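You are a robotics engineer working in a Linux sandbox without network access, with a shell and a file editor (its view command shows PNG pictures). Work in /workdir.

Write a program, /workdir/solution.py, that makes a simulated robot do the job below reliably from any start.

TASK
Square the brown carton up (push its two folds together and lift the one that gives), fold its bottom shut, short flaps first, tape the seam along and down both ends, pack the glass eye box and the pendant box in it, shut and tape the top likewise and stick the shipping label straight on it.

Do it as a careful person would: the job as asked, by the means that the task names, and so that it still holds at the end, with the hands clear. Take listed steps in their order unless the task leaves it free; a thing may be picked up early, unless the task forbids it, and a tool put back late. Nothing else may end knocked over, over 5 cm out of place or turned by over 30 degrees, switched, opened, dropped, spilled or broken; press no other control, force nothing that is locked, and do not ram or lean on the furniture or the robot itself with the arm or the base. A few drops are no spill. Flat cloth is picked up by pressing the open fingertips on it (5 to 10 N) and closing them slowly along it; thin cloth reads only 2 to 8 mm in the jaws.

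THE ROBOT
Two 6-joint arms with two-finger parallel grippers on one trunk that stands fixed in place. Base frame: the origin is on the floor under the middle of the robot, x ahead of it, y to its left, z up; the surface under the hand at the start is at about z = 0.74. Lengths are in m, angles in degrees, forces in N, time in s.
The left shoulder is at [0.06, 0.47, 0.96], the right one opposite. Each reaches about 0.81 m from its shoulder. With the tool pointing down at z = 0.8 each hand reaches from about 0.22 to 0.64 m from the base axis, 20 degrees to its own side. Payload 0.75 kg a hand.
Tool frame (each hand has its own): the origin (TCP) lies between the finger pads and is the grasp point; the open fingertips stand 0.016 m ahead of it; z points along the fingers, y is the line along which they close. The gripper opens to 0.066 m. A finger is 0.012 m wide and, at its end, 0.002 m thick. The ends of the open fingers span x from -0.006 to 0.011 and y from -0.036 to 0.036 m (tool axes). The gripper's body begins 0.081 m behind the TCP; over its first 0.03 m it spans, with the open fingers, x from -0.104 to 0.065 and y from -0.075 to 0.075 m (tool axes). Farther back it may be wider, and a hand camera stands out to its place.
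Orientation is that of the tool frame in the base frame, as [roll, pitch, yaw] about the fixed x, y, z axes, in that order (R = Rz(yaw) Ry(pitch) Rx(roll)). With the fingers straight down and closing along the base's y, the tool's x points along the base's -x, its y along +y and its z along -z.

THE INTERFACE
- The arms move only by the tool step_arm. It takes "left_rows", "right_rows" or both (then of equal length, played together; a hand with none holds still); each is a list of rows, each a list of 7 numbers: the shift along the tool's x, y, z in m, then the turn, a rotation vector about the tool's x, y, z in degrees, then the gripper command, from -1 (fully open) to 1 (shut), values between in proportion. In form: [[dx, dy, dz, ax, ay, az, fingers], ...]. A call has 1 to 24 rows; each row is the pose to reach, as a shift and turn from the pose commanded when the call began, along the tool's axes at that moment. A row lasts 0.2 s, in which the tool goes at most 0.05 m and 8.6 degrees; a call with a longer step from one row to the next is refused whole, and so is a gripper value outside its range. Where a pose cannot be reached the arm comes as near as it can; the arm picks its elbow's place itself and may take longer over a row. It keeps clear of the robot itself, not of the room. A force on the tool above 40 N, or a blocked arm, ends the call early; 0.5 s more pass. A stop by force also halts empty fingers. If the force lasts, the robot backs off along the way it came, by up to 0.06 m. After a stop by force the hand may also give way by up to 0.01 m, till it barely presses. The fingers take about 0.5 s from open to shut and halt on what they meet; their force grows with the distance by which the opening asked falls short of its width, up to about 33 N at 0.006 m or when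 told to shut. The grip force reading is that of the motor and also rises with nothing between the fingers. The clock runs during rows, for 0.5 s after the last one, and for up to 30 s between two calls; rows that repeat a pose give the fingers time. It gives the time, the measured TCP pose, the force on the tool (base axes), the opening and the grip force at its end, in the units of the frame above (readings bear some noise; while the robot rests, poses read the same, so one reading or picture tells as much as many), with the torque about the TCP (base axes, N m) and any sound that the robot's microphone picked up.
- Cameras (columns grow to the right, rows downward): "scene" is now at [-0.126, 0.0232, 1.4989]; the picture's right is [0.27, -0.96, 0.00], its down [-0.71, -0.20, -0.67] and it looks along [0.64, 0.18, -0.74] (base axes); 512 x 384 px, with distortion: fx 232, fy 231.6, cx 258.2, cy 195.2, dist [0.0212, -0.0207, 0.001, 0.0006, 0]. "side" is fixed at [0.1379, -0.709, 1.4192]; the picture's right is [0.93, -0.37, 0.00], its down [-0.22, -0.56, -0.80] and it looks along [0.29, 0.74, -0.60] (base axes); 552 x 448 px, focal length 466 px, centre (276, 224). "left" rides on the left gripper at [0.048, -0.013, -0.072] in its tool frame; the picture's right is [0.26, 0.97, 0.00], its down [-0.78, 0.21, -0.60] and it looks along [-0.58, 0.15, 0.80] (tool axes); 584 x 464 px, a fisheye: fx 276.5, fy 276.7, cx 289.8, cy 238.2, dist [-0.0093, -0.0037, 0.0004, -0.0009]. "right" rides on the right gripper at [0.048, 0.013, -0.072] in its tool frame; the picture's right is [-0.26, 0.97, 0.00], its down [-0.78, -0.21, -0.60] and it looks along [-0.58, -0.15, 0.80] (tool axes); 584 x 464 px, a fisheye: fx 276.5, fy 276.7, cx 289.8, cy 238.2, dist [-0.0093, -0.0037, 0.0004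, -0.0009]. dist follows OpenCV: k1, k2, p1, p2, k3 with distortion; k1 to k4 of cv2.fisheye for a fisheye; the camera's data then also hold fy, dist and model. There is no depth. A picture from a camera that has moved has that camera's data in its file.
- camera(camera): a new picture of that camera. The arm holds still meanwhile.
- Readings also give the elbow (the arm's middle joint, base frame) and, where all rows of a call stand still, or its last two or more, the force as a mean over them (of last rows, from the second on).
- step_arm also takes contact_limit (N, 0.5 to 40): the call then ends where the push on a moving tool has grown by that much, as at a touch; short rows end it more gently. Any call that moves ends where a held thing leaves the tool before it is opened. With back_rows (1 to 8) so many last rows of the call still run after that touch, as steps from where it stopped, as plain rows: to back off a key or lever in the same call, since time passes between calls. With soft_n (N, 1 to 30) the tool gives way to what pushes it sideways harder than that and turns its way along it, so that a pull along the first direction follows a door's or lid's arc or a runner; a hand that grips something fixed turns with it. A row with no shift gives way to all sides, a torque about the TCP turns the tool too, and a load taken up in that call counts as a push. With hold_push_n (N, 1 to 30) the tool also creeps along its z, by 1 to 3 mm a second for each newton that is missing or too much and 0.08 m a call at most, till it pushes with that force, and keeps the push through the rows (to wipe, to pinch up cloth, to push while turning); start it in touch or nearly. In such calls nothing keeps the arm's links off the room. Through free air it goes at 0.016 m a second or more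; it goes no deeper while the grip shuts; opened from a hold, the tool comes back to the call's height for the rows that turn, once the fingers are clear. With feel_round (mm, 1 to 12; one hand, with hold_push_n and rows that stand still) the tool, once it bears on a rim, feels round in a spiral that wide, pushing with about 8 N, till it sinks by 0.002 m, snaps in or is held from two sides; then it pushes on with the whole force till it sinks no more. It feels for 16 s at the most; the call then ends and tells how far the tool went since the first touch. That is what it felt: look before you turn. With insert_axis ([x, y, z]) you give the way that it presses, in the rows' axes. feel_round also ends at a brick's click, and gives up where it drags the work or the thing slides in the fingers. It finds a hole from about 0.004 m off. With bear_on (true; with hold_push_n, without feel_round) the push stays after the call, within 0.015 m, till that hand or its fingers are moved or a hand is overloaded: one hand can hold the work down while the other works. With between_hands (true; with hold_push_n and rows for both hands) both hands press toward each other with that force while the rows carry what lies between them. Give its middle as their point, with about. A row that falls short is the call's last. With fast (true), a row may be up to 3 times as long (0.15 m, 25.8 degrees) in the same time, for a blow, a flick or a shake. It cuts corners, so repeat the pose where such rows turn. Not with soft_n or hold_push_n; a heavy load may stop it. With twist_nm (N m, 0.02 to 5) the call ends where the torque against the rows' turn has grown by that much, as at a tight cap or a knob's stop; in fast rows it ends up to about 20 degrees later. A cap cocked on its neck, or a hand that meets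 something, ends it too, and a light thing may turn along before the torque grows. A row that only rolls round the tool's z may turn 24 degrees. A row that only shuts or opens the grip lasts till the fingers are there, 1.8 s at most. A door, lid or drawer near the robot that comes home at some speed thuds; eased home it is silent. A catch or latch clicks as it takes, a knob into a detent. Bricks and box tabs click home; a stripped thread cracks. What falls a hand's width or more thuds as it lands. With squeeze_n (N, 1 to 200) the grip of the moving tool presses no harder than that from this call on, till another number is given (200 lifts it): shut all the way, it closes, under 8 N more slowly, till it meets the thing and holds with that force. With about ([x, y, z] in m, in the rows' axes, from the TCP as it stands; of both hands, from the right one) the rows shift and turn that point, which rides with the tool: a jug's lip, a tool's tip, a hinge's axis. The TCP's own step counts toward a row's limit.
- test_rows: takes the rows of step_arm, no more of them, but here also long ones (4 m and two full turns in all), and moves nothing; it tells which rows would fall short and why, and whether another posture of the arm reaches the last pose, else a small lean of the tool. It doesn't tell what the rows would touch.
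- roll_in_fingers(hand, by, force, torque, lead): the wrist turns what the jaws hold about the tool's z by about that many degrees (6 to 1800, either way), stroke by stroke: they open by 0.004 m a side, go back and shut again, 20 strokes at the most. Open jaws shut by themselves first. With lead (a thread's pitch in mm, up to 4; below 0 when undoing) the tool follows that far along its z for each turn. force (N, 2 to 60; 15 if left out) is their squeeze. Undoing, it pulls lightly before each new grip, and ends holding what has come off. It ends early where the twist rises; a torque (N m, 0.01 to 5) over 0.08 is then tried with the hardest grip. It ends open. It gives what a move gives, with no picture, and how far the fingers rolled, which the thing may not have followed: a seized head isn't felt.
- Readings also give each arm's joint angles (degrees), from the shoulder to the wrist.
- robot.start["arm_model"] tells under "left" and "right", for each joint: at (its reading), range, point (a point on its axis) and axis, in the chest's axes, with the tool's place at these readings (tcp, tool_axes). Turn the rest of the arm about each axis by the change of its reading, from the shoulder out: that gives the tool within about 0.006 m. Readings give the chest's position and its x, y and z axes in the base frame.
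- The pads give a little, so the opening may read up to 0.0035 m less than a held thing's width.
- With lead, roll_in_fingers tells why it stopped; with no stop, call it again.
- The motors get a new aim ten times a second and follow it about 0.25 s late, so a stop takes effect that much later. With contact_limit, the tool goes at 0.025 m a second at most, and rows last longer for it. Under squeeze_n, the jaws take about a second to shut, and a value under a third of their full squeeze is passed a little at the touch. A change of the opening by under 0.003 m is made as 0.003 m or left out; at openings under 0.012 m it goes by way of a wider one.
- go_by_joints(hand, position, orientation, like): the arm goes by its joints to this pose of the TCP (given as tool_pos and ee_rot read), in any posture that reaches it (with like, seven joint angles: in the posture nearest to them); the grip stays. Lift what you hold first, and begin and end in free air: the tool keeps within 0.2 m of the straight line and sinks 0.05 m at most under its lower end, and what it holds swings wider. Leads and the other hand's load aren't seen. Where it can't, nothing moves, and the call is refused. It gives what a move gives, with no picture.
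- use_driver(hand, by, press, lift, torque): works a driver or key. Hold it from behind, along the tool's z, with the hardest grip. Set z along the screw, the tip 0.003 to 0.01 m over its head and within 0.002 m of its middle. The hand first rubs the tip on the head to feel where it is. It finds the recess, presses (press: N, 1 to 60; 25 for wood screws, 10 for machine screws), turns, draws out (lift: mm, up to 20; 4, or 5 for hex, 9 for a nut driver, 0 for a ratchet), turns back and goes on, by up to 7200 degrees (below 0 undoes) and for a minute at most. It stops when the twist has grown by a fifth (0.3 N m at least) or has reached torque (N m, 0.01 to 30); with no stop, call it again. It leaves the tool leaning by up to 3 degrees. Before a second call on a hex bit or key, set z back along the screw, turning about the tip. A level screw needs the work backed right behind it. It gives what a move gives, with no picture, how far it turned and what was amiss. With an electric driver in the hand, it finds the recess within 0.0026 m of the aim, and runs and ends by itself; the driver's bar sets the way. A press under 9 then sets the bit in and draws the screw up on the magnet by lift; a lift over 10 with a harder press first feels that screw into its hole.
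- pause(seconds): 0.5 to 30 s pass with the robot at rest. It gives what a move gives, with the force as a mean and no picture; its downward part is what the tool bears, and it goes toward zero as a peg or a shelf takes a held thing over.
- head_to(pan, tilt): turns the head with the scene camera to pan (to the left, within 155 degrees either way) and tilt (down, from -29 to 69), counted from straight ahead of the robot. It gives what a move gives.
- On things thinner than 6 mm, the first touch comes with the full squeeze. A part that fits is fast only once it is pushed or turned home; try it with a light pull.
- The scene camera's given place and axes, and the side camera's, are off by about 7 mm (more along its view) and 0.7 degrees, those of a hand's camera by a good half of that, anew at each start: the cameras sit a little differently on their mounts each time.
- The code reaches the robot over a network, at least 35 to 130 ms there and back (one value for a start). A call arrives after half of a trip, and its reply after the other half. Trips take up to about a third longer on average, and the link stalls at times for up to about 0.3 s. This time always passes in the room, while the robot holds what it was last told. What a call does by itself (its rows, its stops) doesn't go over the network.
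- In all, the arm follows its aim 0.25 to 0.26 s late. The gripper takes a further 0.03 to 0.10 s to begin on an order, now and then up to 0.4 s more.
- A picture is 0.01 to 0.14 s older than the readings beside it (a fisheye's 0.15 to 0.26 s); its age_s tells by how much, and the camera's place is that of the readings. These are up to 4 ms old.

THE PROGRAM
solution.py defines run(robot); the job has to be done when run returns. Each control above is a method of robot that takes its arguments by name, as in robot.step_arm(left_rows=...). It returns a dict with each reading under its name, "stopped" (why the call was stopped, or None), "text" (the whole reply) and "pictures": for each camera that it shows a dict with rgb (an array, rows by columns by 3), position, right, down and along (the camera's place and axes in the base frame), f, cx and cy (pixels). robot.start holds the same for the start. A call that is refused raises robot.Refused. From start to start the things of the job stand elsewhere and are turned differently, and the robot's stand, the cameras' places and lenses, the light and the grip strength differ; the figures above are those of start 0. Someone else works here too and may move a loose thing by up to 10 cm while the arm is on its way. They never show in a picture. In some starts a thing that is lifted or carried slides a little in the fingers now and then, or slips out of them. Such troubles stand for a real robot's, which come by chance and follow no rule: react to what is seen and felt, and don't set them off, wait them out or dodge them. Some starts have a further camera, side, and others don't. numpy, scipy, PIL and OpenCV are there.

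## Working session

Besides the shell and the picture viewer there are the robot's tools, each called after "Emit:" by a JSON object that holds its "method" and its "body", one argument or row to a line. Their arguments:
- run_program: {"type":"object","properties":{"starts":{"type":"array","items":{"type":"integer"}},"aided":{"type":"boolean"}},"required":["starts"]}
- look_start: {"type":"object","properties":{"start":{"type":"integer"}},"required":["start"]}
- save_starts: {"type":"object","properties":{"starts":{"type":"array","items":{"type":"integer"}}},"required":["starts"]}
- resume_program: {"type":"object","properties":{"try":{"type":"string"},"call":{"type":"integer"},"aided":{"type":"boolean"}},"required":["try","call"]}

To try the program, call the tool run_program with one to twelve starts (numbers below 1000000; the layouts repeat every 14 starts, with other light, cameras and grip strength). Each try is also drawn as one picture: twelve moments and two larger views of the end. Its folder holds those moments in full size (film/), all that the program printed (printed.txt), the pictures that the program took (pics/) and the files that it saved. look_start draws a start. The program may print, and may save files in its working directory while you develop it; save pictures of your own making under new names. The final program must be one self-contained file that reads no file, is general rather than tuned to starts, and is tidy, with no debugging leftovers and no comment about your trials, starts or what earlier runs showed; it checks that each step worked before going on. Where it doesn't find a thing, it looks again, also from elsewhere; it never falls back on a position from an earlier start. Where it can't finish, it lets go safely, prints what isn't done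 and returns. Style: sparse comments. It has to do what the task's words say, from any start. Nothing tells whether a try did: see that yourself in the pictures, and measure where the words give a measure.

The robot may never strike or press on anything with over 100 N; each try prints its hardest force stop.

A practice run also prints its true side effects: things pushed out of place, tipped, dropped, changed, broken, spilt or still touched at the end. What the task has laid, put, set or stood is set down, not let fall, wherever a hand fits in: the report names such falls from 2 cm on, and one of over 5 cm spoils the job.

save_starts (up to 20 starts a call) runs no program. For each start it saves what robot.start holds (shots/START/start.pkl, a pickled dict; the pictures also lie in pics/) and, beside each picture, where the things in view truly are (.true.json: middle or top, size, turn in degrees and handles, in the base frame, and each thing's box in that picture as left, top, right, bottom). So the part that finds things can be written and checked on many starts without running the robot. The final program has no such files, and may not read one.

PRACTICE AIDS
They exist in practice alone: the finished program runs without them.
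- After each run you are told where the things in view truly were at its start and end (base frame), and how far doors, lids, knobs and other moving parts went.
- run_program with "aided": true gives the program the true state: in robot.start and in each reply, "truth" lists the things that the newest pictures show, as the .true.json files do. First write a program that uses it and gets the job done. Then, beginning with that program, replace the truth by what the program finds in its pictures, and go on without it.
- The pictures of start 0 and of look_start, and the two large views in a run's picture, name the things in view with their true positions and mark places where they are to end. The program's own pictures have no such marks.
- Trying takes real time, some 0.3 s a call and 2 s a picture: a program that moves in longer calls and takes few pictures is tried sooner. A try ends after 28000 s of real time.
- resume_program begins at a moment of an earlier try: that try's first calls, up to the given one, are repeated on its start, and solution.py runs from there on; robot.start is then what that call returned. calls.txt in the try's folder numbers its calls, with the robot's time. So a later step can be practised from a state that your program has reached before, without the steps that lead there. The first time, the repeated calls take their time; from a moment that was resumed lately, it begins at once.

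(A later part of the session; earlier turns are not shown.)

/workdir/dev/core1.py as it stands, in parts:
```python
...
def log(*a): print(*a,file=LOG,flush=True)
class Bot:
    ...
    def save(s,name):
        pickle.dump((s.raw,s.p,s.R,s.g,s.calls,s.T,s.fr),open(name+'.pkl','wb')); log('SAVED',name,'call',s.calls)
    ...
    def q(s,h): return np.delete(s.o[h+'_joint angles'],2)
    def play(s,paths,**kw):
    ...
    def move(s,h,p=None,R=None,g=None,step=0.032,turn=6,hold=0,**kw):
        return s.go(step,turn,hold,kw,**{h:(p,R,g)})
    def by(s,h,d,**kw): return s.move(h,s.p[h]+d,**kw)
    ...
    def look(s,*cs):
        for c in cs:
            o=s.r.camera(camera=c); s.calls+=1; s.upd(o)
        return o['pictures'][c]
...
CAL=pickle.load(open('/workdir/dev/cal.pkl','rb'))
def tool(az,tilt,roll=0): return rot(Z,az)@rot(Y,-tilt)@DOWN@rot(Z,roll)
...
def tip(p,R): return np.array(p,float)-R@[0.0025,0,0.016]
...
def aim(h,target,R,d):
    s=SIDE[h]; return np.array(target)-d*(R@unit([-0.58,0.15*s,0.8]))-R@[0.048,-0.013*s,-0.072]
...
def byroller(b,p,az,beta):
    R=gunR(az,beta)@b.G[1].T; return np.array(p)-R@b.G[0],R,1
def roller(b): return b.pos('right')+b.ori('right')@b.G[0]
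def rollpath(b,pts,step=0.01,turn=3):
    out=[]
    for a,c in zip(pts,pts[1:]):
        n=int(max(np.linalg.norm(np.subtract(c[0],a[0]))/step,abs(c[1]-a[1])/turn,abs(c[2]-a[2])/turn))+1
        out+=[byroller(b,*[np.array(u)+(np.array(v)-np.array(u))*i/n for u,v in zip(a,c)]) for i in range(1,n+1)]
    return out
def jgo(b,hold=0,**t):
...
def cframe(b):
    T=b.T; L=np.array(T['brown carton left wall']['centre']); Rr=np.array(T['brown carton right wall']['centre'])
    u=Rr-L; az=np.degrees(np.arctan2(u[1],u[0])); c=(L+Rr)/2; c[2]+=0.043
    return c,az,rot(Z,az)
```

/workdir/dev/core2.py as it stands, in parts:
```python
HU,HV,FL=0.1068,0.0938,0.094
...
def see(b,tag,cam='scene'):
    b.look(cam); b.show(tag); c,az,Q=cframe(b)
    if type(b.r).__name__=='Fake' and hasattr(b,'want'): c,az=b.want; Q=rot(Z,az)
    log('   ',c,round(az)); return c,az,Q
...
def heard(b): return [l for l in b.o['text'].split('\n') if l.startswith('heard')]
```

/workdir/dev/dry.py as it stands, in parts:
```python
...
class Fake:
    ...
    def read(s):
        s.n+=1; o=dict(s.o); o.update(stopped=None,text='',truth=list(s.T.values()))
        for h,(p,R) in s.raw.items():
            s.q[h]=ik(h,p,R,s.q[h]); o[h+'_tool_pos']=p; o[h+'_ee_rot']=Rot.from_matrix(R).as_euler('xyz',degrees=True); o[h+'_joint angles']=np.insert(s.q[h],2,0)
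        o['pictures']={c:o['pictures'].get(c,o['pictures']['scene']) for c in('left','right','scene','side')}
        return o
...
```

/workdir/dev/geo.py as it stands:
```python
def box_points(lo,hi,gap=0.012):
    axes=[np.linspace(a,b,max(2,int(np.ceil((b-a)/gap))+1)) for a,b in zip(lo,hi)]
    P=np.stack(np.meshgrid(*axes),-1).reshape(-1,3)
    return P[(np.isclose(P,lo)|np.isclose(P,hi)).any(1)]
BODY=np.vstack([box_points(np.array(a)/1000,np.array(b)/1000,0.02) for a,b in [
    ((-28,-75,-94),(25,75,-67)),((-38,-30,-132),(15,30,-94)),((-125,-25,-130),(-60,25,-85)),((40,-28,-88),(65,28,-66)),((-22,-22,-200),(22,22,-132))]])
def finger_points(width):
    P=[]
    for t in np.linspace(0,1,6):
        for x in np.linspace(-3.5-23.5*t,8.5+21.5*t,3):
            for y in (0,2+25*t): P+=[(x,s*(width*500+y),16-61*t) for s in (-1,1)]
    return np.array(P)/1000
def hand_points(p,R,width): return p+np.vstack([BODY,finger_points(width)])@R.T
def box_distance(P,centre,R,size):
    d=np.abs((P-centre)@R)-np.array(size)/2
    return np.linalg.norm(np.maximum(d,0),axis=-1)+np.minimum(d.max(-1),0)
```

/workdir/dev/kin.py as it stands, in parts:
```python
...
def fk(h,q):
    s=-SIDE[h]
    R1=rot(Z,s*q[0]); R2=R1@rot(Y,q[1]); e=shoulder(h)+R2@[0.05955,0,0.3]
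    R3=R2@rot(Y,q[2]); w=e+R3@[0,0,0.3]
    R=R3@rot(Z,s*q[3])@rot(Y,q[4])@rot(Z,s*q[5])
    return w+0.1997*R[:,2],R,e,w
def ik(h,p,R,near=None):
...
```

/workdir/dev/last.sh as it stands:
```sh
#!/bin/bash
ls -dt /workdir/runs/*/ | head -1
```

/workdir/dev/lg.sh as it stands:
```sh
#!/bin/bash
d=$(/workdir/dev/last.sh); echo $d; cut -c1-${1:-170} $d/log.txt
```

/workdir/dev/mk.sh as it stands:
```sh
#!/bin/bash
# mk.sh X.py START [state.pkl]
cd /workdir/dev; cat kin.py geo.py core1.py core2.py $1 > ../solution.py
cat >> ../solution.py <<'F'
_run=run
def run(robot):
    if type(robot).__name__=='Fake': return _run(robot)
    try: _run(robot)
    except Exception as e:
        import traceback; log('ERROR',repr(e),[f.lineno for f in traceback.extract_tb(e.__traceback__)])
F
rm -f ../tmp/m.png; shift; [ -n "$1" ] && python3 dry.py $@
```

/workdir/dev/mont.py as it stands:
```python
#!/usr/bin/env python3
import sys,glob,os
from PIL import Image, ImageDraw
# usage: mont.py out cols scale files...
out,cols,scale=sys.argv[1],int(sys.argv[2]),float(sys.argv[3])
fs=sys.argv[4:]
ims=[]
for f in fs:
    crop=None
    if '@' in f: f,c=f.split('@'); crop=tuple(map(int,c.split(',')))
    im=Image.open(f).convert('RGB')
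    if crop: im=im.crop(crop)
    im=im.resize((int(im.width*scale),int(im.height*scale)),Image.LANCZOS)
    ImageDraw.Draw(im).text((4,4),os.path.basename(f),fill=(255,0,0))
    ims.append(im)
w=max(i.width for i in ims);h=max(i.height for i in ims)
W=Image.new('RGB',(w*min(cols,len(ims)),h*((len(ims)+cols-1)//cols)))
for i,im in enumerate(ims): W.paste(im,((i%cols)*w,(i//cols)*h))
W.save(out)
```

```bash
cd /workdir; dev/lg.sh 150 | grep -vE "^[0-9]+ [0-9]+ \(|^    \[" | sed 's/lb=.*fb/fb/;s/rb=.*//' ; d=$(dev/last.sh); python3 dev/mont.py tmp/m.png 3 1.3 $(for f in $(ls $d/pics/*left.png); do echo $f@140,60,440,330; done) $(ls $d/pics/*side.png)@150,60,450,330
```

```text
/workdir/runs/042_start1/
160 309 l [0.396 0.014 0.922] e [ 0 -4 16] [-2  0 -1] F [ 0 -2 13] w 66.1
161 310 r [ 0.406 -0.073  1.148] e [-3  4  7] [ 0 -2 -1] F [-2 -7 -6] w 21.7
162 313 r [ 0.399 -0.189  1.145] e [-3  5  5] [-1 -2  0] F [ 3  5 -2] w 21.7
163 318 r [ 0.4   -0.099  1.118] e [ 2 -1 21] [ 1 -4 -1] F [-2 -4  4] w 21.7 heard: rip, rip, rip
164 319 r [ 0.4   -0.089  1.118] e [ 2 -2 21] [ 1 -4 -1] F [-2 -4  3] w 21.7 heard: rip
TRUTH 165 half ([0.312, -0.071, 0.876], -91.0, 90) fb=90 kb=90 
   roller [-1.  8. 15.]
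166 320 l [0.396 0.044 0.952] e [ 6  6 -5] [0 1 1] F [ 4 -3 -1] w 66.1
167 322 l [0.396 0.164 0.972] e [ 3  7 -4] [0 1 1] F [ 4 -2  0] w 66.1
TRUTH 168 free ([0.307, -0.067, 0.876], -90.0, 90) fb=90 kb=90 
   roller [-3.  8. 15.]
169 324 l [0.271 0.168 0.989] e [ 3  5 -2] [0 1 1] F [ 3 -4  0] w 66.1
170 325 r [ 0.4   -0.089  1.118] e [ 0  2 21] [ 1 -3 -1] F [ 0 -2  3] w 21.7
171 328 r [ 0.401 -0.029  1.113] e [ 1 -1 19] [ 1 -3 -1] F [ 0 -4  2] w 21.7 heard: rip, rip
TRUTH 172 end ([0.307, -0.067, 0.876], -90.0, 90) fb=90 kb=90 
   roller [-94.  11.  15.]
SAVED end call 173
174 329 r [ 0.401 -0.029  1.113] e [ 1 -1 19] [ 1 -3 -1] F [-1 -5  1] w 21.7
175 331 r [ 0.401 -0.006  1.116] e [-2  5  0] [-1 -2  0] F [ 2  6 -3] w 21.7
TRUTH 176 out ([0.307, -0.067, 0.876], -90.0, 90) fb=90 kb=90 
   roller [-132.    2.    2.]
178 332 r [ 0.401 -0.006  1.116] e [-2  5  0] [-1 -2  0] F [ 3  6 -2] w 21.7
179 334 r [0.401 0.015 1.113] e [-1  3  5] [-1 -2  0] F [-2 -7 -7] w 21.7
TRUTH 180 out ([0.307, -0.067, 0.876], -90.0, 90) fb=90 kb=90 
   roller [-156.    6.    5.]
182 335 r [0.401 0.015 1.113] e [-1  3  5] [-1 -2  0] F [-2 -8 -6] w 21.7
183 336 r [ 0.401 -0.011  1.101] e [ 0  5 -3] [-2 -2  0] F [ 3  6 -3] w 21.7
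TRUTH 184 cut ([0.307, -0.067, 0.876], -90.0, 90) fb=90 kb=90 
   roller [-156.    5.   -5.]
185 337 r [ 0.401 -0.011  1.101] e [ 0  5 -4] [-2 -2  0] F [ 3  7 -3] w 21.7
186 339 r [ 0.4   -0.035  1.085] e [ 1  3 -1] [-2 -2  0] F [ 3  7 -4] w 21.7 heard: snap
TRUTH 187 cut ([0.307, -0.067, 0.876], -90.0, 90) fb=90 kb=90 
   roller [-154.    5.   -4.]
189 341 r [ 0.4   -0.065  1.145] e [-2  3  9] [-1 -3  0] F [ 1  3 -2] w 23.2
190 343 r [ 0.4   -0.265  1.145] e [-3  3  9] [ 0 -2  0] F [ 2  4 -1] w 22.8
TRUTH 191 away ([0.308, -0.211, 0.876], -88.0, 90) fb=90 kb=90 
   roller [-0.  2. 71.]
SAVED cut call 193
```

View /workdir/tmp/m.png

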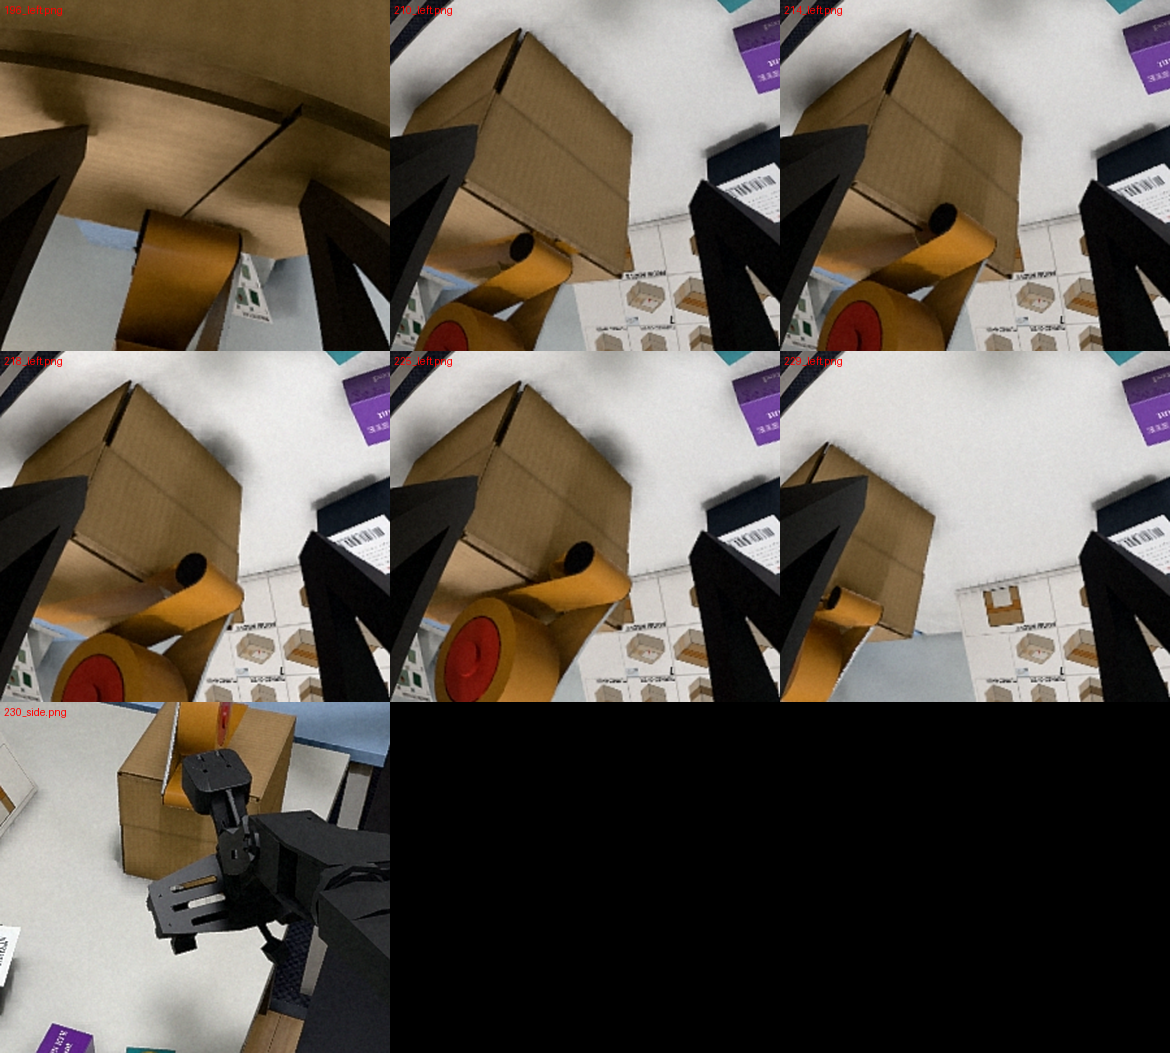

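```bash
cd /workdir
d=$(dev/last.sh); python3 - <<E
import cv2,glob
L=sorted(glob.glob('$d/pics/*left.png'))
f=lambda p,b:cv2.resize(cv2.convertScaleAbs(cv2.imread(p)[b[1]:b[3],b[0]:b[2]],alpha=1.5),(540,432),interpolation=cv2.INTER_CUBIC)
cv2.imwrite('tmp/m.png',cv2.vconcat([cv2.hconcat([f(L[1],(190,190,340,310)),f(L[2],(190,190,340,310))]),cv2.hconcat([f(L[3],(190,190,340,310)),f(L[4],(190,190,340,310))])]))
E
```

```text
(no output)
```

View /workdir/tmp/m.png

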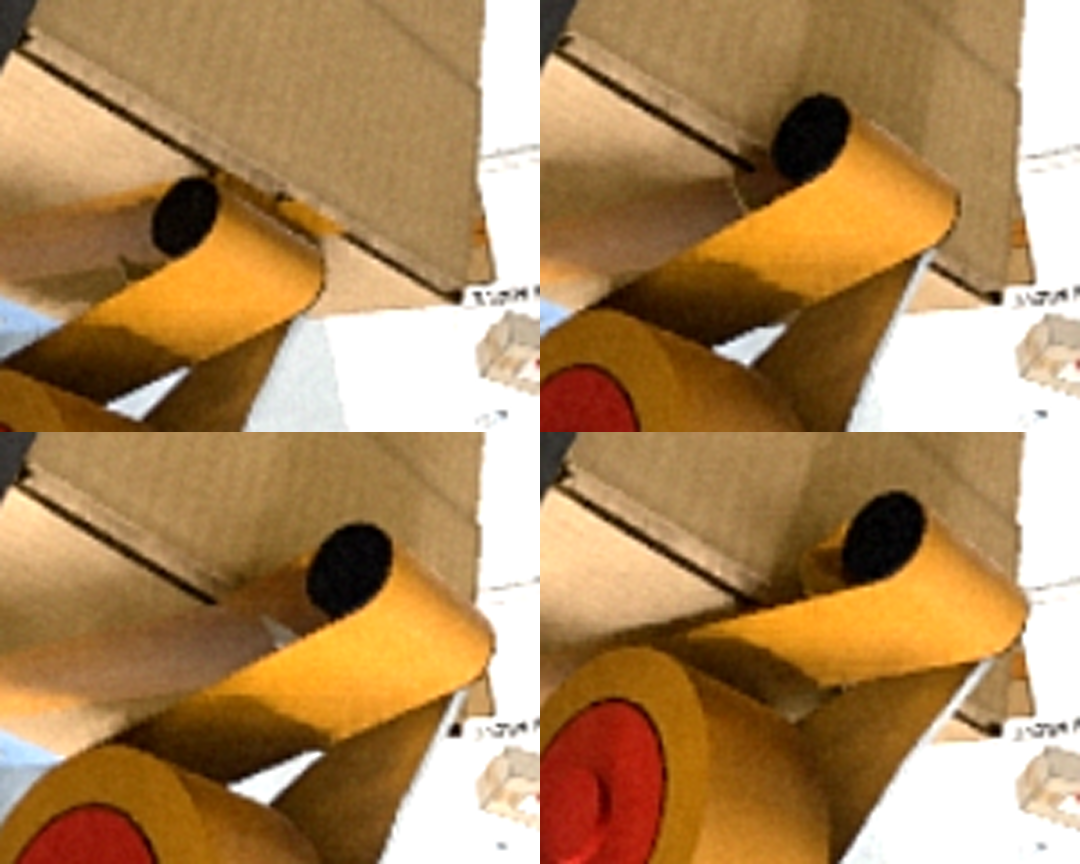

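```bash
cd /workdir; cat > dev/e24.py <<'E'
def run(robot):
    b=Bot(robot,CAL[1],'/workdir/runs/037_start1/mid.pkl'); c,az,Q=cframe(b)
    Gi=tool(0,38).T; b.G=(np.array([-0.1613,-0.0381,0.1233]),Gi); r=0.011; fake=type(robot).__name__=='Fake'
    P=lambda u,z:c+Q@[u,-0.007,z]
    def st(tag):
        cc,_,QQ=see(b,tag); log('   roller',(QQ.T@(roller(b)-cc)*1000).round(),b.q('right'))
        if b.o['right_width']<0.01: raise RuntimeError('lost')
    def roll(*pts,step=0.005):
        b.move('right',*byroller(b,P(*pts[0][:2]),az,pts[0][2]),step=0.01); b.play({'right':rollpath(b,[(P(u,z),az,be) for u,z,be in pts],step)})
    b.by('left',[0,0,-0.003])
    b.by('right',[0,0,0.03]); b.move('right',*byroller(b,P(HU+0.05,0.03),az,98)); be=145; st('a')
    cal=b.cal['right']; off=cal[12:]/1000; p,R,_=byroller(b,P(HU+0.045,-0.06),az,be)
    q0=ik('right',b.p['right']-off,b.R['right'],b.q('right')+cal[:6]); q=ik('right',p-off,R,q0*[1,1,1,1,-1,1]); log(q0,q)
    b.play({'right':[(fk('right',q0+(q-q0)*u)[0]+off,fk('right',q0+(q-q0)*u)[1],1) for u in np.arange(1,21)/20]}); st('crossed')
    if b.q('right')[4]>0 and not fake:
        qq=q-cal[:6]; pp,RR=fk('right',qq)[:2]
        b.o=robot.go_by_joints(hand='right',position=list(pp),orientation=list(Rot.from_matrix(RR).as_euler('xyz',degrees=True)),like=list(np.insert(qq,2,0))); b.calls+=1
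        b.raw['right']=(pp,RR); b.p['right'],b.R['right']=p,R; st('joints')
    for d in (0.006,0.012,0.02):
        U=HU+r-d; b.move('right',*byroller(b,P(HU+0.03,-0.06),az,be))
        roll((U,-0.06,be),(U,-0.02,be)); h=heard(b); st(f'up {be} {d}')
        if h: break
        b.move('right',*byroller(b,P(HU+0.03,-0.03),az,be))
    b.by('right',[0,-0.03,0.01]); st('off'); b.look('side')
E
dev/mk.sh e24.py 1 037_start1/mid.pkl; cat tmp/dry/log.txt | grep -E "^\[|roller"
```

```text
160 left red tape gun -28
164 right j6 -49
166 right j6 -46
167 right j6 -45
168 right j6 -42
170 right j6 -42
171 right j6 -47
172 right j6 -45
173 right j6 -41
175 right j6 -42
176 right j6 -47
177 right j6 -45
178 right j6 -40
180 right j6 -42
181 right j6 -47
dry ok
   roller [158.  -8.  30.] [  38.3551  -22.1868  111.2761  -29.1795   49.9027 -121.1069]
[  40.0019  -21.5893  110.207   -35.5646   50.2345 -122.703 ] [-13.1359  -6.9467 152.9197 -62.3028 -48.5892 -86.9114]
   roller [151. -10. -61.] [-14.7827  -7.1041 153.9888 -56.1178 -48.921  -85.0153]
   roller [112.  -5. -17.] [ -2.5155 -17.3732 151.1326 -54.3364 -35.9797 -74.886 ]
   roller [106.  -5. -17.] [ -0.6686 -17.3638 151.1245 -52.1002 -34.8348 -76.058 ]
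   roller [ 97.  -5. -17.] [  1.7888 -17.2888 151.0599 -48.9457 -33.3603 -77.8085]
   roller [167.  -5. -17.] [-19.074  -15.6005 149.5674 -70.436  -47.3316 -68.6877]
```

Emit:
{"method": "resume_program", "body": {
  "try": "037_start1",
  "call": 159,
  "aided": true
}}

```text
start 1: the program ran to its end; ended at 315 s after 7 calls; force stops 0; side effects: carton back bottom is still touched; carton front bottom is still touched; parcel gun is still touched; picture: runs/043_start1/film.png
truly, at the start (base frame, m): brown carton middle [0.39, -0.009, 0.742], turned -88.0 degrees; glass eye box middle [0.313, 0.257, 0.765], turned 107.0 degrees; brown carton inside top [0.352, -0.01, 0.836], turned -88.0 degrees; pendant box middle [0.423, 0.271, 0.76], turned -88.0 degrees; shipping label middle [0.579, 0.175, 0.815], turned -74.0 degrees; brown carton left bottom flap middle [0.303, 0.001, 0.749], turned to 0.0 degrees (shut 90.0, open 0.0); brown carton front bottom flap middle [0.299, -0.012, 0.742], turned to 0.0 degrees (shut 90.0, open 0.0); brown carton left wall middle [0.389, 0.004, 0.749], turned to 2.0 degrees (shut 90.0, open 0.0); brown carton back bottom flap middle [0.306, -0.197, 0.752], turned to 0.0 degrees (shut 90.0, open 0.0); brown carton back wall middle [0.396, -0.193, 0.752], turned to 178.0 degrees (shut 90.0, open 0.0); brown carton left top flap middle [0.475, 0.007, 0.749], turned to 0.0 degrees (shut 90.0, open 0.0); brown carton front top flap middle [0.48, -0.005, 0.742], turned to 0.0 degrees (shut 90.0, open 0.0); brown carton back top flap middle [0.486, -0.19, 0.752], turned to 0.0 degrees (shut 90.0, open 0.0); label feeder middle [0.604, 0.182, 0.777], turned -74.0 degrees
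truly, at the end (base frame, m): brown carton middle [0.312, -0.071, 0.876], turned -91.0 degrees; glass eye box middle [0.313, 0.257, 0.765], turned 107.0 degrees; brown carton inside top [0.407, -0.072, 0.913], turned -91.0 degrees; pendant box middle [0.423, 0.271, 0.76], turned -88.0 degrees; shipping label middle [0.579, 0.175, 0.815], turned -74.0 degrees; brown carton left bottom flap middle [0.409, -0.009, 0.916], turned to 90.0 degrees (shut 90.0, open 0.0); brown carton left wall middle [0.408, 0.038, 0.876], turned to 92.0 degrees (shut 90.0, open 0.0); red tape gun middle [0.479, -0.36, 0.987], turned 68.0 degrees; brown carton front bottom flap middle [0.359, -0.071, 0.919], turned to 90.2 degrees (shut 90.0, open 0.0); brown carton back bottom flap middle [0.454, -0.066, 0.919], turned to 90.2 degrees (shut 90.0, open 0.0); brown carton right bottom flap middle [0.404, -0.129, 0.916], turned to 90.0 degrees (shut 90.0, open 0.0); brown carton back wall middle [0.501, -0.066, 0.876], turned to 88.0 degrees (shut 90.0, open 0.0); brown carton left top flap middle [0.408, 0.038, 0.79], turned to 0.6 degrees (shut 90.0, open 0.0); brown carton front top flap middle [0.309, -0.071, 0.786], turned to -3.7 degrees (shut 90.0, open 0.0); brown carton right wall middle [0.406, -0.175, 0.876], turned to 92.0 degrees (shut 90.0, open 0.0); brown carton right top flap middle [0.405, -0.175, 0.79], turned to 0.0 degrees (shut 90.0, open 0.0)
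truly, parts that move: brown carton left bottom flap turns from 90 (shut) to 0 (open) degrees: 0 at the start, 0 to 90 on the way, 90 at the end; brown carton front bottom flap turns from 90 (shut) to 0 (open) degrees: 0 at the start, 0 to 90.2 on the way, 90.2 at the end; brown carton left wall turns from 90 (shut) to 0 (open) degrees: 2 at the start, 2 to 92 on the way, 92 at the end; brown carton back bottom flap turns from 90 (shut) to 0 (open) degrees: 0 at the start, 0 to 90.2 on the way, 90.2 at the end; brown carton back wall turns from 90 (shut) to 0 (open) degrees: 178 at the start, 88 to 178 on the way, 88 at the end; brown carton left top flap turns from 90 (shut) to 0 (open) degrees: 0 at the start, 0 to 0.6 on the way, 0.6 at the end; brown carton front top flap turns from 90 (shut) to 0 (open) degrees: 0 at the start, -3.7 to 0 on the way, -3.7 at the end; brown carton back top flap turns from 90 (shut) to 0 (open) degrees: 0 at the start, 0 to 0 on the way, 0 at the end
```

```bash
cd /workdir; dev/lg.sh 170 | grep -vE "^[0-9]+ [0-9]+ \(|^    \[" | sed 's/lb=.*fb/fb/;s/rb=.*//' ; d=$(dev/last.sh); python3 dev/mont.py tmp/m.png 3 2 $(for f in $(ls $d/pics/*scene.png | tail -3); do echo $f@230,130,430,290; done)
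```

```text
/workdir/runs/043_start1/
160 309 l [0.396 0.014 0.922] e [ 0 -4 16] [-2  0 -1] F [ 0 -2 13] w 66.1
161 310 r [ 0.406 -0.073  1.158] e [-3  4  7] [ 0 -2 -1] F [-2 -7 -6] w 21.7
162 312 r [ 0.398 -0.291  1.145] e [-1  2  7] [-1 -2  0] F [ 3  3 -2] w 21.7
TRUTH 163 a ([0.312, -0.071, 0.876], -91.0, 90) fb=90 kb=90 
   roller [156.  -1.  36.] [  39.9  -22.   110.7  -32.4   50.5 -118.7]
[  40.0019  -21.5893  110.207   -35.5646   50.2345 -122.703 ] [-13.1359  -6.9467 152.9197 -62.3028 -48.5892 -86.9114]
164 315 r [ 0.47  -0.368  1.047] e [0 0 0] [0 0 0] F [ 0  1 -2] w 21.7 right hand out of reach, approached as far as the arm can: r
TRUTH 165 crossed ([0.312, -0.071, 0.876], -91.0, 90) fb=90 kb=90 
   roller [184.  98. -43.] [ 12.  -15.7 131.6 -53.9   1.1 -92. ]
ERROR Refused('it found no way there; nothing moved') [276, 265, 67, 53]
```

View /workdir/tmp/m.png

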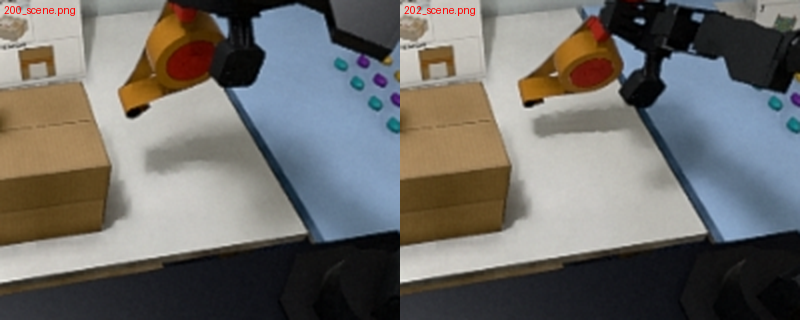

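```bash
cd /workdir; python3 - <<'E'
s=open('dev/e24.py').read()
a=s.index("    cal=b.cal['right']"); z=s.index("    for d in")
s=s[:a]+"""    b.by('right',[0,-0.06,0.0]); jgo(b,right=byroller(b,P(HU+0.06,0.0),az,be)); st('b')\n"""+s[z:]
open('dev/e24.py','w').write(s.replace("be=145","be=143"))
E
dev/mk.sh e24.py 1 037_start1/mid.pkl; cat tmp/dry/log.txt | grep -E "^\[|roller"
```

```text
160 left red tape gun -28
dry ok
   roller [158.  -8.  30.] [  38.3551  -22.1868  111.2761  -29.1795   49.9027 -121.1069]
   roller [167.  -8.  -2.] [-17.5041 -20.8723 147.5535 102.0363  42.9623 121.5875]
   roller [112.  -5. -17.] [ -0.7881 -19.3021 150.1617 123.4217  31.9272 107.4456]
   roller [106.  -5. -17.] [  1.0563 -19.2539 150.122  125.7177  30.7068 106.1704]
   roller [ 97.  -5. -16.] [  3.5049 -19.1258 150.0164 128.9974  29.1378 104.2346]
   roller [167.  -5. -16.] [-17.4817 -17.8103 148.909  107.5416  44.0581 113.7225]
```

Emit:
{"method": "resume_program", "body": {
  "try": "037_start1",
  "call": 159,
  "aided": true
}}

```text
start 1: the program ran to its end; ended at 346 s after 27 calls; force stops 0; side effects: carton back bottom is still touched; carton front bottom is still touched; parcel gun is still touched; picture: runs/044_start1/film.png
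truly, at the start (base frame, m): brown carton middle [0.39, -0.009, 0.742], turned -88.0 degrees; glass eye box middle [0.313, 0.257, 0.765], turned 107.0 degrees; brown carton inside top [0.352, -0.01, 0.836], turned -88.0 degrees; pendant box middle [0.423, 0.271, 0.76], turned -88.0 degrees; shipping label middle [0.579, 0.175, 0.815], turned -74.0 degrees; brown carton left bottom flap middle [0.303, 0.001, 0.749], turned to 0.0 degrees (shut 90.0, open 0.0); brown carton front bottom flap middle [0.299, -0.012, 0.742], turned to 0.0 degrees (shut 90.0, open 0.0); brown carton left wall middle [0.389, 0.004, 0.749], turned to 2.0 degrees (shut 90.0, open 0.0); brown carton back bottom flap middle [0.306, -0.197, 0.752], turned to 0.0 degrees (shut 90.0, open 0.0); brown carton back wall middle [0.396, -0.193, 0.752], turned to 178.0 degrees (shut 90.0, open 0.0); brown carton left top flap middle [0.475, 0.007, 0.749], turned to 0.0 degrees (shut 90.0, open 0.0); brown carton front top flap middle [0.48, -0.005, 0.742], turned to 0.0 degrees (shut 90.0, open 0.0); brown carton back top flap middle [0.486, -0.19, 0.752], turned to 0.0 degrees (shut 90.0, open 0.0); label feeder middle [0.604, 0.182, 0.777], turned -74.0 degrees
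truly, at the end (base frame, m): brown carton middle [0.313, -0.071, 0.876], turned -91.0 degrees; glass eye box middle [0.313, 0.257, 0.765], turned 107.0 degrees; brown carton inside top [0.407, -0.072, 0.913], turned -91.0 degrees; pendant box middle [0.423, 0.271, 0.76], turned -88.0 degrees; shipping label middle [0.579, 0.175, 0.815], turned -74.0 degrees; brown carton left bottom flap middle [0.409, -0.009, 0.915], turned to 90.0 degrees (shut 90.0, open 0.0); brown carton left wall middle [0.408, 0.038, 0.876], turned to 92.0 degrees (shut 90.0, open 0.0); red tape gun middle [0.401, -0.384, 0.945], turned 90.0 degrees; brown carton front bottom flap middle [0.36, -0.071, 0.919], turned to 90.2 degrees (shut 90.0, open 0.0); brown carton back bottom flap middle [0.454, -0.066, 0.919], turned to 90.2 degrees (shut 90.0, open 0.0); brown carton right bottom flap middle [0.405, -0.128, 0.916], turned to 90.0 degrees (shut 90.0, open 0.0); brown carton back wall middle [0.501, -0.066, 0.876], turned to 88.0 degrees (shut 90.0, open 0.0); brown carton left top flap middle [0.408, 0.038, 0.79], turned to 0.6 degrees (shut 90.0, open 0.0); brown carton front top flap middle [0.309, -0.071, 0.786], turned to -3.8 degrees (shut 90.0, open 0.0); brown carton right wall middle [0.406, -0.175, 0.876], turned to 92.0 degrees (shut 90.0, open 0.0); brown carton right top flap middle [0.406, -0.175, 0.79], turned to 0.0 degrees (shut 90.0, open 0.0)
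truly, parts that move: brown carton left bottom flap turns from 90 (shut) to 0 (open) degrees: 0 at the start, 0 to 90 on the way, 90 at the end; brown carton front bottom flap turns from 90 (shut) to 0 (open) degrees: 0 at the start, 0 to 90.2 on the way, 90.2 at the end; brown carton left wall turns from 90 (shut) to 0 (open) degrees: 2 at the start, 2 to 92 on the way, 92 at the end; brown carton back bottom flap turns from 90 (shut) to 0 (open) degrees: 0 at the start, 0 to 90.2 on the way, 90.2 at the end; brown carton back wall turns from 90 (shut) to 0 (open) degrees: 178 at the start, 88 to 178 on the way, 88 at the end; brown carton left top flap turns from 90 (shut) to 0 (open) degrees: 0 at the start, 0 to 0.6 on the way, 0.6 at the end; brown carton front top flap turns from 90 (shut) to 0 (open) degrees: 0 at the start, -3.9 to 0 on the way, -3.8 at the end; brown carton back top flap turns from 90 (shut) to 0 (open) degrees: 0 at the start, 0 to 0 on the way, 0 at the end
```

```bash
cd /workdir; dev/lg.sh 170 | grep -vE "^[0-9]+ [0-9]+ \(|^    \[" | sed 's/lb=.*fb/fb/;s/rb=.*//' ; d=$(dev/last.sh); python3 dev/mont.py tmp/m.png 3 2 $(for f in $(ls $d/pics/*scene.png | tail -3); do echo $f@230,130,430,290; done)
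```

```text
/workdir/runs/044_start1/
160 309 l [0.396 0.014 0.922] e [ 0 -4 16] [-2  0 -1] F [ 0 -2 14] w 66.1
161 310 r [ 0.406 -0.073  1.158] e [-3  4  7] [ 0 -2 -1] F [-4 -6 -7] w 21.7
162 312 r [ 0.398 -0.291  1.145] e [-1  2  7] [-1 -2  0] F [ 3  2 -2] w 21.7
TRUTH 163 a ([0.313, -0.071, 0.876], -91.0, 90) fb=90 kb=90 
   roller [157.  -1.  36.] [  40.   -22.1  110.8  -32.7   50.6 -118.6]
164 313 r [ 0.398 -0.351  1.145] e [-1  1  8] [ 0 -2  0] F [ 3  1 -2] w 21.7
165 319 r [ 0.369 -0.351  1.036] e [1 0 9] [-1 -2  1] F [ 0  0 -3] w 21.7
166 324 r [ 0.379 -0.37   1.012] e [1 2 9] [ 0 -2  0] F [ 0  0 -3] w 21.7
167 327 r [ 0.397 -0.42   1.011] e [ 2  2 10] [-1 -3  1] F [-1  1 -2] w 21.7
TRUTH 168 b ([0.313, -0.071, 0.876], -91.0, 90) fb=90 kb=90 
   roller [167.  -1.   6.] [-17.  -21.8 146.8 103.3  43.1 118.7]
169 329 r [ 0.397 -0.39   0.951] e [ 5  3 13] [-1 -3  1] F [ 0  0 -2] w 21.7
170 330 r [ 0.397 -0.365  0.951] e [ 6 -2 11] [-2 -3  0] F [ 1 -3 -4] w 21.7
171 332 r [ 0.397 -0.365  0.991] e [ 4 -1  6] [-2 -3  0] F [ 1 -2 -7] w 21.7
TRUTH 172 up 143 0.006 ([0.313, -0.071, 0.876], -91.0, 90) fb=90 kb=90 
   roller [116.  -0. -21.] [ -0.8 -19.2 150.1 125.2  32.1 103.1]
173 333 r [ 0.397 -0.39   0.981] e [ 3  1 12] [-1 -3  0] F [ 1  0 -2] w 21.7
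174 334 r [ 0.397 -0.39   0.951] e [ 4  1 13] [-1 -2  0] F [ 0  0 -1] w 21.7
175 336 r [ 0.397 -0.359  0.951] e [ 5 -7 12] [-2 -3  0] F [-1 -6 -3] w 21.7
176 338 r [ 0.397 -0.359  0.991] e [ 4 -4  5] [-3 -3  0] F [ 1 -3 -7] w 21.7
TRUTH 177 up 143 0.012 ([0.313, -0.071, 0.876], -91.0, 90) fb=90 kb=90 
   roller [114.   1. -25.] [  0.8 -19.2 150.1 127.6  30.4 100.9]
178 339 r [ 0.397 -0.39   0.981] e [ 3  2 12] [-1 -3  0] F [ 0  1 -3] w 21.7
179 340 r [ 0.397 -0.39   0.951] e [ 5  2 12] [-1 -3  0] F [ 0 -1 -2] w 21.7
180 341 r [ 0.397 -0.351  0.951] e [  6 -10   9] [-3 -3 -1] F [-3 -6 -3] w 22.0
181 344 r [ 0.397 -0.351  0.991] e [ 5 -5  5] [-4 -3  0] F [ 0 -3 -7] w 22.4
TRUTH 182 up 143 0.02 ([0.313, -0.071, 0.876], -91.0, 90) fb=90 kb=90 
   roller [109.   1. -27.] [  2.8 -19.1 149.8 129.9  28.7  99.2]
183 345 r [ 0.397 -0.39   0.981] e [ 3  2 11] [-1 -3  0] F [ 0  1 -3] w 22.4
184 346 r [ 0.397 -0.42   0.991] e [4 2 7] [ 0 -2  0] F [ 0  0 -7] w 22.4
TRUTH 185 off ([0.313, -0.071, 0.876], -91.0, 90) fb=90 kb=90 
   roller [165.   1. -14.] [-16.7 -17.8 149.1 110.1  43.9 111. ]
```

View /workdir/tmp/m.png

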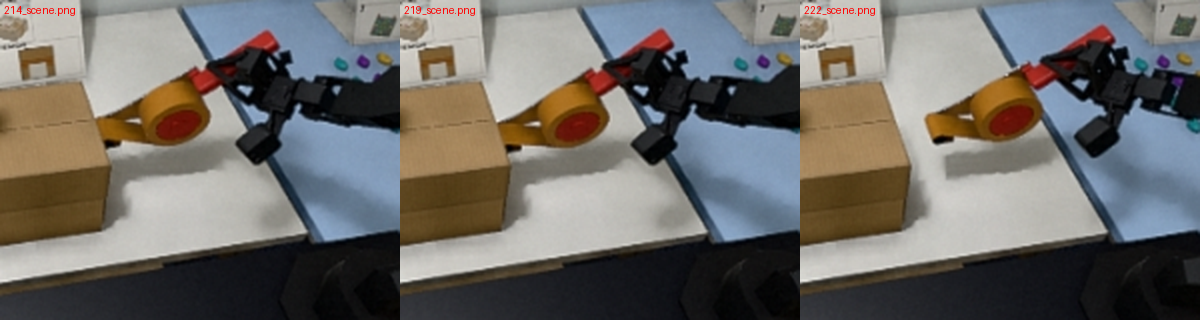

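```bash
cd /workdir; python3 - <<'E'
s=open('dev/e24.py').read()
s=s.replace("be=143","be=155").replace("(0.006,0.012,0.02)","(0.02,0.03,0.042)")
s=s.replace("    for d in","    R=Q@tool(0,58); b.move('left',tip(c+Q@[0.03,0,-0.012],R),R,step=0.012); st('slid')\n    for d in")
s=s.replace("roll((U,-0.06,be),(U,-0.02,be))","roll((U,-0.06,be),(U,-0.025,be))")
open('dev/e24.py','w').write(s)
E
dev/mk.sh e24.py 1 037_start1/mid.pkl; cat tmp/dry/log.txt | grep -E "^\[|roller"
```

```text
160 left red tape gun -28
169 left red tape gun -29
dry ok
   roller [158.  -8.  30.] [  38.3551  -22.1868  111.2761  -29.1795   49.9027 -121.1069]
   roller [166.  -8.  -0.] [-25.2505  -6.9256 151.3219 113.4345  59.273  107.8249]
   roller [166.  -8.  -0.] [-25.2505  -6.9256 151.3219 113.4345  59.273  107.8249]
   roller [ 98.  -5. -22.] [ -5.1778  -3.536  154.9796 138.2185  53.6127  93.186 ]
   roller [ 87.  -5. -22.] [ -2.1024  -3.5776 155.0346 141.6816  52.5653  91.9146]
   roller [ 75.  -5. -22.] [  1.5871  -3.523  154.9624 145.9202  51.3699  90.291 ]
   roller [168.  -5. -17.] [-25.2189  -2.4682 151.6072 116.4294  61.1242 101.449 ]
```

Emit:
{"method": "resume_program", "body": {
  "try": "037_start1",
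  "call": 159,
  "aided": true
}}

```text
start 1: the program ran to its end; ended at 349 s after 29 calls; force stops 0; side effects: carton back bottom is still touched; carton front bottom is still touched; parcel gun is still touched; picture: runs/045_start1/film.png
truly, at the start (base frame, m): brown carton middle [0.39, -0.009, 0.742], turned -88.0 degrees; glass eye box middle [0.313, 0.257, 0.765], turned 107.0 degrees; brown carton inside top [0.352, -0.01, 0.836], turned -88.0 degrees; pendant box middle [0.423, 0.271, 0.76], turned -88.0 degrees; shipping label middle [0.579, 0.175, 0.815], turned -74.0 degrees; brown carton left bottom flap middle [0.303, 0.001, 0.749], turned to 0.0 degrees (shut 90.0, open 0.0); brown carton front bottom flap middle [0.299, -0.012, 0.742], turned to 0.0 degrees (shut 90.0, open 0.0); brown carton left wall middle [0.389, 0.004, 0.749], turned to 2.0 degrees (shut 90.0, open 0.0); brown carton back bottom flap middle [0.306, -0.197, 0.752], turned to 0.0 degrees (shut 90.0, open 0.0); brown carton back wall middle [0.396, -0.193, 0.752], turned to 178.0 degrees (shut 90.0, open 0.0); brown carton left top flap middle [0.475, 0.007, 0.749], turned to 0.0 degrees (shut 90.0, open 0.0); brown carton front top flap middle [0.48, -0.005, 0.742], turned to 0.0 degrees (shut 90.0, open 0.0); brown carton back top flap middle [0.486, -0.19, 0.752], turned to 0.0 degrees (shut 90.0, open 0.0); label feeder middle [0.604, 0.182, 0.777], turned -74.0 degrees
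truly, at the end (base frame, m): brown carton middle [0.309, -0.032, 0.876], turned -92.0 degrees; glass eye box middle [0.313, 0.257, 0.765], turned 107.0 degrees; brown carton inside top [0.403, -0.035, 0.914], turned -92.0 degrees; pendant box middle [0.423, 0.271, 0.76], turned -88.0 degrees; shipping label middle [0.579, 0.175, 0.815], turned -74.0 degrees; brown carton right bottom flap middle [0.4, -0.091, 0.916], turned to 89.8 degrees (shut 90.0, open 0.0); brown carton back bottom flap middle [0.451, -0.03, 0.92], turned to 90.0 degrees (shut 90.0, open 0.0); brown carton front bottom flap middle [0.356, -0.033, 0.92], turned to 90.0 degrees (shut 90.0, open 0.0); brown carton right wall middle [0.4, -0.138, 0.876], turned to 91.9 degrees (shut 90.0, open 0.0); red tape gun middle [0.402, -0.381, 0.915], turned 90.0 degrees; brown carton left bottom flap middle [0.407, 0.028, 0.916], turned to 89.8 degrees (shut 90.0, open 0.0); brown carton back wall middle [0.498, -0.032, 0.876], turned to 88.1 degrees (shut 90.0, open 0.0); brown carton right top flap middle [0.4, -0.138, 0.79], turned to 0.0 degrees (shut 90.0, open 0.0); brown carton left wall middle [0.407, 0.075, 0.876], turned to 91.9 degrees (shut 90.0, open 0.0); brown carton back top flap middle [0.497, -0.032, 0.786], turned to 1.0 degrees (shut 90.0, open 0.0); brown carton front top flap middle [0.31, -0.032, 0.786], turned to 0.7 degrees (shut 90.0, open 0.0)
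truly, parts that move: brown carton left bottom flap turns from 90 (shut) to 0 (open) degrees: 0 at the start, 0 to 90 on the way, 89.8 at the end; brown carton front bottom flap turns from 90 (shut) to 0 (open) degrees: 0 at the start, 0 to 90.2 on the way, 90 at the end; brown carton left wall turns from 90 (shut) to 0 (open) degrees: 2 at the start, 2 to 92 on the way, 91.9 at the end; brown carton back bottom flap turns from 90 (shut) to 0 (open) degrees: 0 at the start, 0 to 90.2 on the way, 90 at the end; brown carton back wall turns from 90 (shut) to 0 (open) degrees: 178 at the start, 88 to 178 on the way, 88.1 at the end; brown carton left top flap turns from 90 (shut) to 0 (open) degrees: 0 at the start, 0 to 0.6 on the way, 0.6 at the end; brown carton front top flap turns from 90 (shut) to 0 (open) degrees: 0 at the start, -3.7 to 0.8 on the way, 0.7 at the end; brown carton back top flap turns from 90 (shut) to 0 (open) degrees: 0 at the start, 0 to 1 on the way, 1 at the end
```

```bash
cd /workdir; dev/lg.sh 170 | grep -vE "^[0-9]+ [0-9]+ \(|^    \[" | sed 's/lb=.*fb/fb/;s/rb=.*//' | tail -n +9; d=$(dev/last.sh); python3 dev/mont.py tmp/m.png 3 2 $(for f in $(ls $d/pics/*scene.png | tail -3); do echo $f@230,130,430,290; done)
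```

```text
166 324 r [ 0.365 -0.364  0.968] e [ 3  2 11] [ 0 -2  0] F [ 0  0 -3] w 22.0
167 328 r [ 0.397 -0.435  0.97 ] e [ 4  4 12] [-1 -3  1] F [ 0  0 -2] w 21.7
TRUTH 168 b ([0.312, -0.071, 0.876], -91.0, 90) fb=90 kb=90 
   roller [164.  -3.   8.] [-24.3  -8.1 150.3 114.2  59.4 106.3]
169 330 l [ 0.405 -0.086  0.918] e [ 8  4 17] [-2  0  1] F [-2  2 10] w 66.1
TRUTH 170 slid ([0.31, -0.076, 0.876], -90.0, 90) fb=90 kb=90 
   roller [161.  -3.   9.] [-24.3  -7.9 150.5 114.7  59.6 106.3]
171 332 r [ 0.397 -0.405  0.91 ] e [ 7  3 13] [-1 -2  1] F [ 0  0 -3] w 21.7
172 333 r [ 0.397 -0.366  0.91 ] e [ 9 -3 11] [-1 -3  0] F [ 1 -4 -6] w 21.7
173 335 r [ 0.397 -0.366  0.945] e [ 6 -2  7] [-2 -3  0] F [ 0 -2 -8] w 21.7
TRUTH 174 up 155 0.02 ([0.311, -0.05, 0.876], -92.0, 90) fb=90 kb=90 
   roller [111.   2. -24.] [ -5.2  -3.8 154.4 139.1  53.4  90.5]
175 336 r [ 0.397 -0.405  0.94 ] e [ 6  3 13] [-1 -3  0] F [-3  2 -1] w 21.7
176 337 r [ 0.397 -0.405  0.91 ] e [ 6  4 14] [-1 -3  1] F [ 1 -1 -2] w 21.7
177 339 r [ 0.397 -0.356  0.91 ] e [ 9 -4 11] [-2 -3 -1] F [ 1 -4 -6] w 21.7
178 341 r [ 0.397 -0.356  0.945] e [ 7 -3  7] [-2 -3  0] F [ 2 -4 -9] w 21.7
TRUTH 179 up 155 0.03 ([0.31, -0.042, 0.876], -92.0, 90) fb=90 kb=90 
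   roller [107.   3. -26.] [ -2.2  -4.  154.5 142.8  51.9  88.7]
180 342 r [ 0.397 -0.405  0.94 ] e [ 6  4 12] [-1 -3  0] F [-3  1 -3] w 21.7
181 343 r [ 0.397 -0.405  0.91 ] e [ 7  4 13] [-1 -3  0] F [ 1  0 -3] w 21.7
182 345 r [ 0.398 -0.344  0.91 ] e [ 8 -5  7] [-2 -2 -1] F [ 1 -4 -7] w 21.7
183 347 r [ 0.398 -0.344  0.945] e [ 7 -4  6] [-3 -2  0] F [ 1 -3 -9] w 21.7
TRUTH 184 up 155 0.042 ([0.309, -0.032, 0.876], -92.0, 90) fb=90 kb=90 
   roller [101.   4. -28.] [  1.2  -3.9 154.4 146.8  50.6  87. ]
185 348 r [ 0.397 -0.405  0.94 ] e [ 6  3 12] [-1 -3  0] F [-3  1 -2] w 21.7
186 349 r [ 0.397 -0.435  0.95 ] e [5 3 8] [-1 -2  0] F [ 0  0 -7] w 21.7
TRUTH 187 off ([0.309, -0.032, 0.876], -92.0, 90) fb=90 kb=90 
   roller [183.   1. -14.] [-23.8  -2.6 151.5 118.6  61.2  99.5]
```

View /workdir/tmp/m.png

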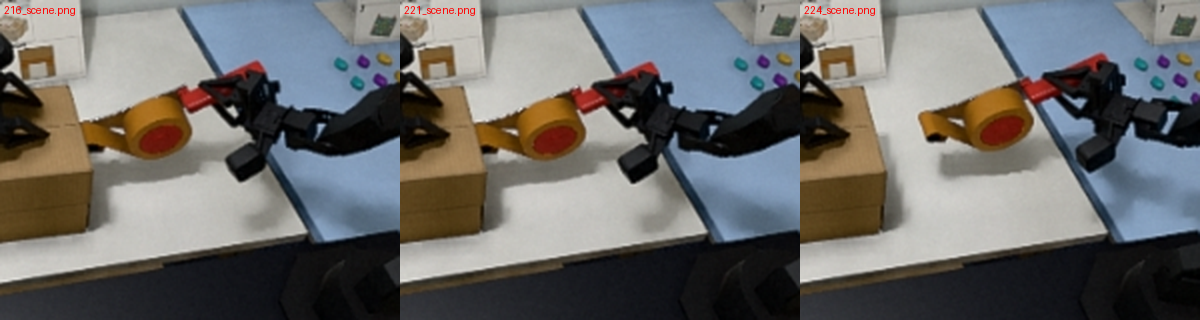

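```bash
cd /workdir
cat > dev/e25.py <<'E'
def run(robot):
    b=Bot(robot,CAL[1],'/workdir/runs/037_start1/mid.pkl'); c,az,Q=cframe(b)
    Gi=tool(0,38).T; b.G=(np.array([-0.1613,-0.0381,0.1233]),Gi); r=0.011
    P=lambda u,z:c+Q@[u,-0.009,z]
    def st(tag):
        cc,_,QQ=see(b,tag); log('   roller',(QQ.T@(roller(b)-cc)*1000).round())
        if b.o['right_width']<0.01: raise RuntimeError('lost')
    def roll(*pts,step=0.005):
        b.move('right',*byroller(b,P(*pts[0][:2]),az,pts[0][2]),step=0.01); b.play({'right':rollpath(b,[(P(u,z),az,be) for u,z,be in pts],step)})
    b.by('right',[0,0,0.015])
    for z in (0.001,-0.001,-0.003,-0.005,-0.008):
        roll((0.104,0.02,85),(0.104,z,85)); roll((0.104,z,85),(0.04,z,85),step=0.008); h=heard(b); log('z',z,h)
        if h: break
        b.by('right',[0,0,0.02])
    roll((0.04,z,85),(0.02,-0.007,85)); st('third')
    b.by('left',[0,0.03,0.03]); b.by('left',[0,0.12,0.02]); st('free')
    R=tool(-50,30); b.move('left',aim('left',P(-HU-0.02,0),R,0.27),R)
    roll((0.02,-0.007,85),(-0.095,-0.005,95),step=0.008); st('end')
    roll((-0.095,-0.005,95),(-0.112,0.005,100),(-0.18,0.004,105)); st('out'); b.look('left')
    for be in (110,115,120,125):
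        if heard(b) and 'snap' in heard(b)[0]: break
        roll((-0.18,0.004,be-5),(-0.18,0.004,be))
    b.by('right',[0,0,0.04]); b.look('left'); b.by('right',[0,-0.05,0.02]); b.by('right',[0,-0.25,0.0]); st('away'); b.look('left','side'); b.save('cut')
E
dev/mk.sh e25.py 1 037_start1/mid.pkl
```

```text
189 left red tape gun -27
190 left red tape gun -2
dry ok
```

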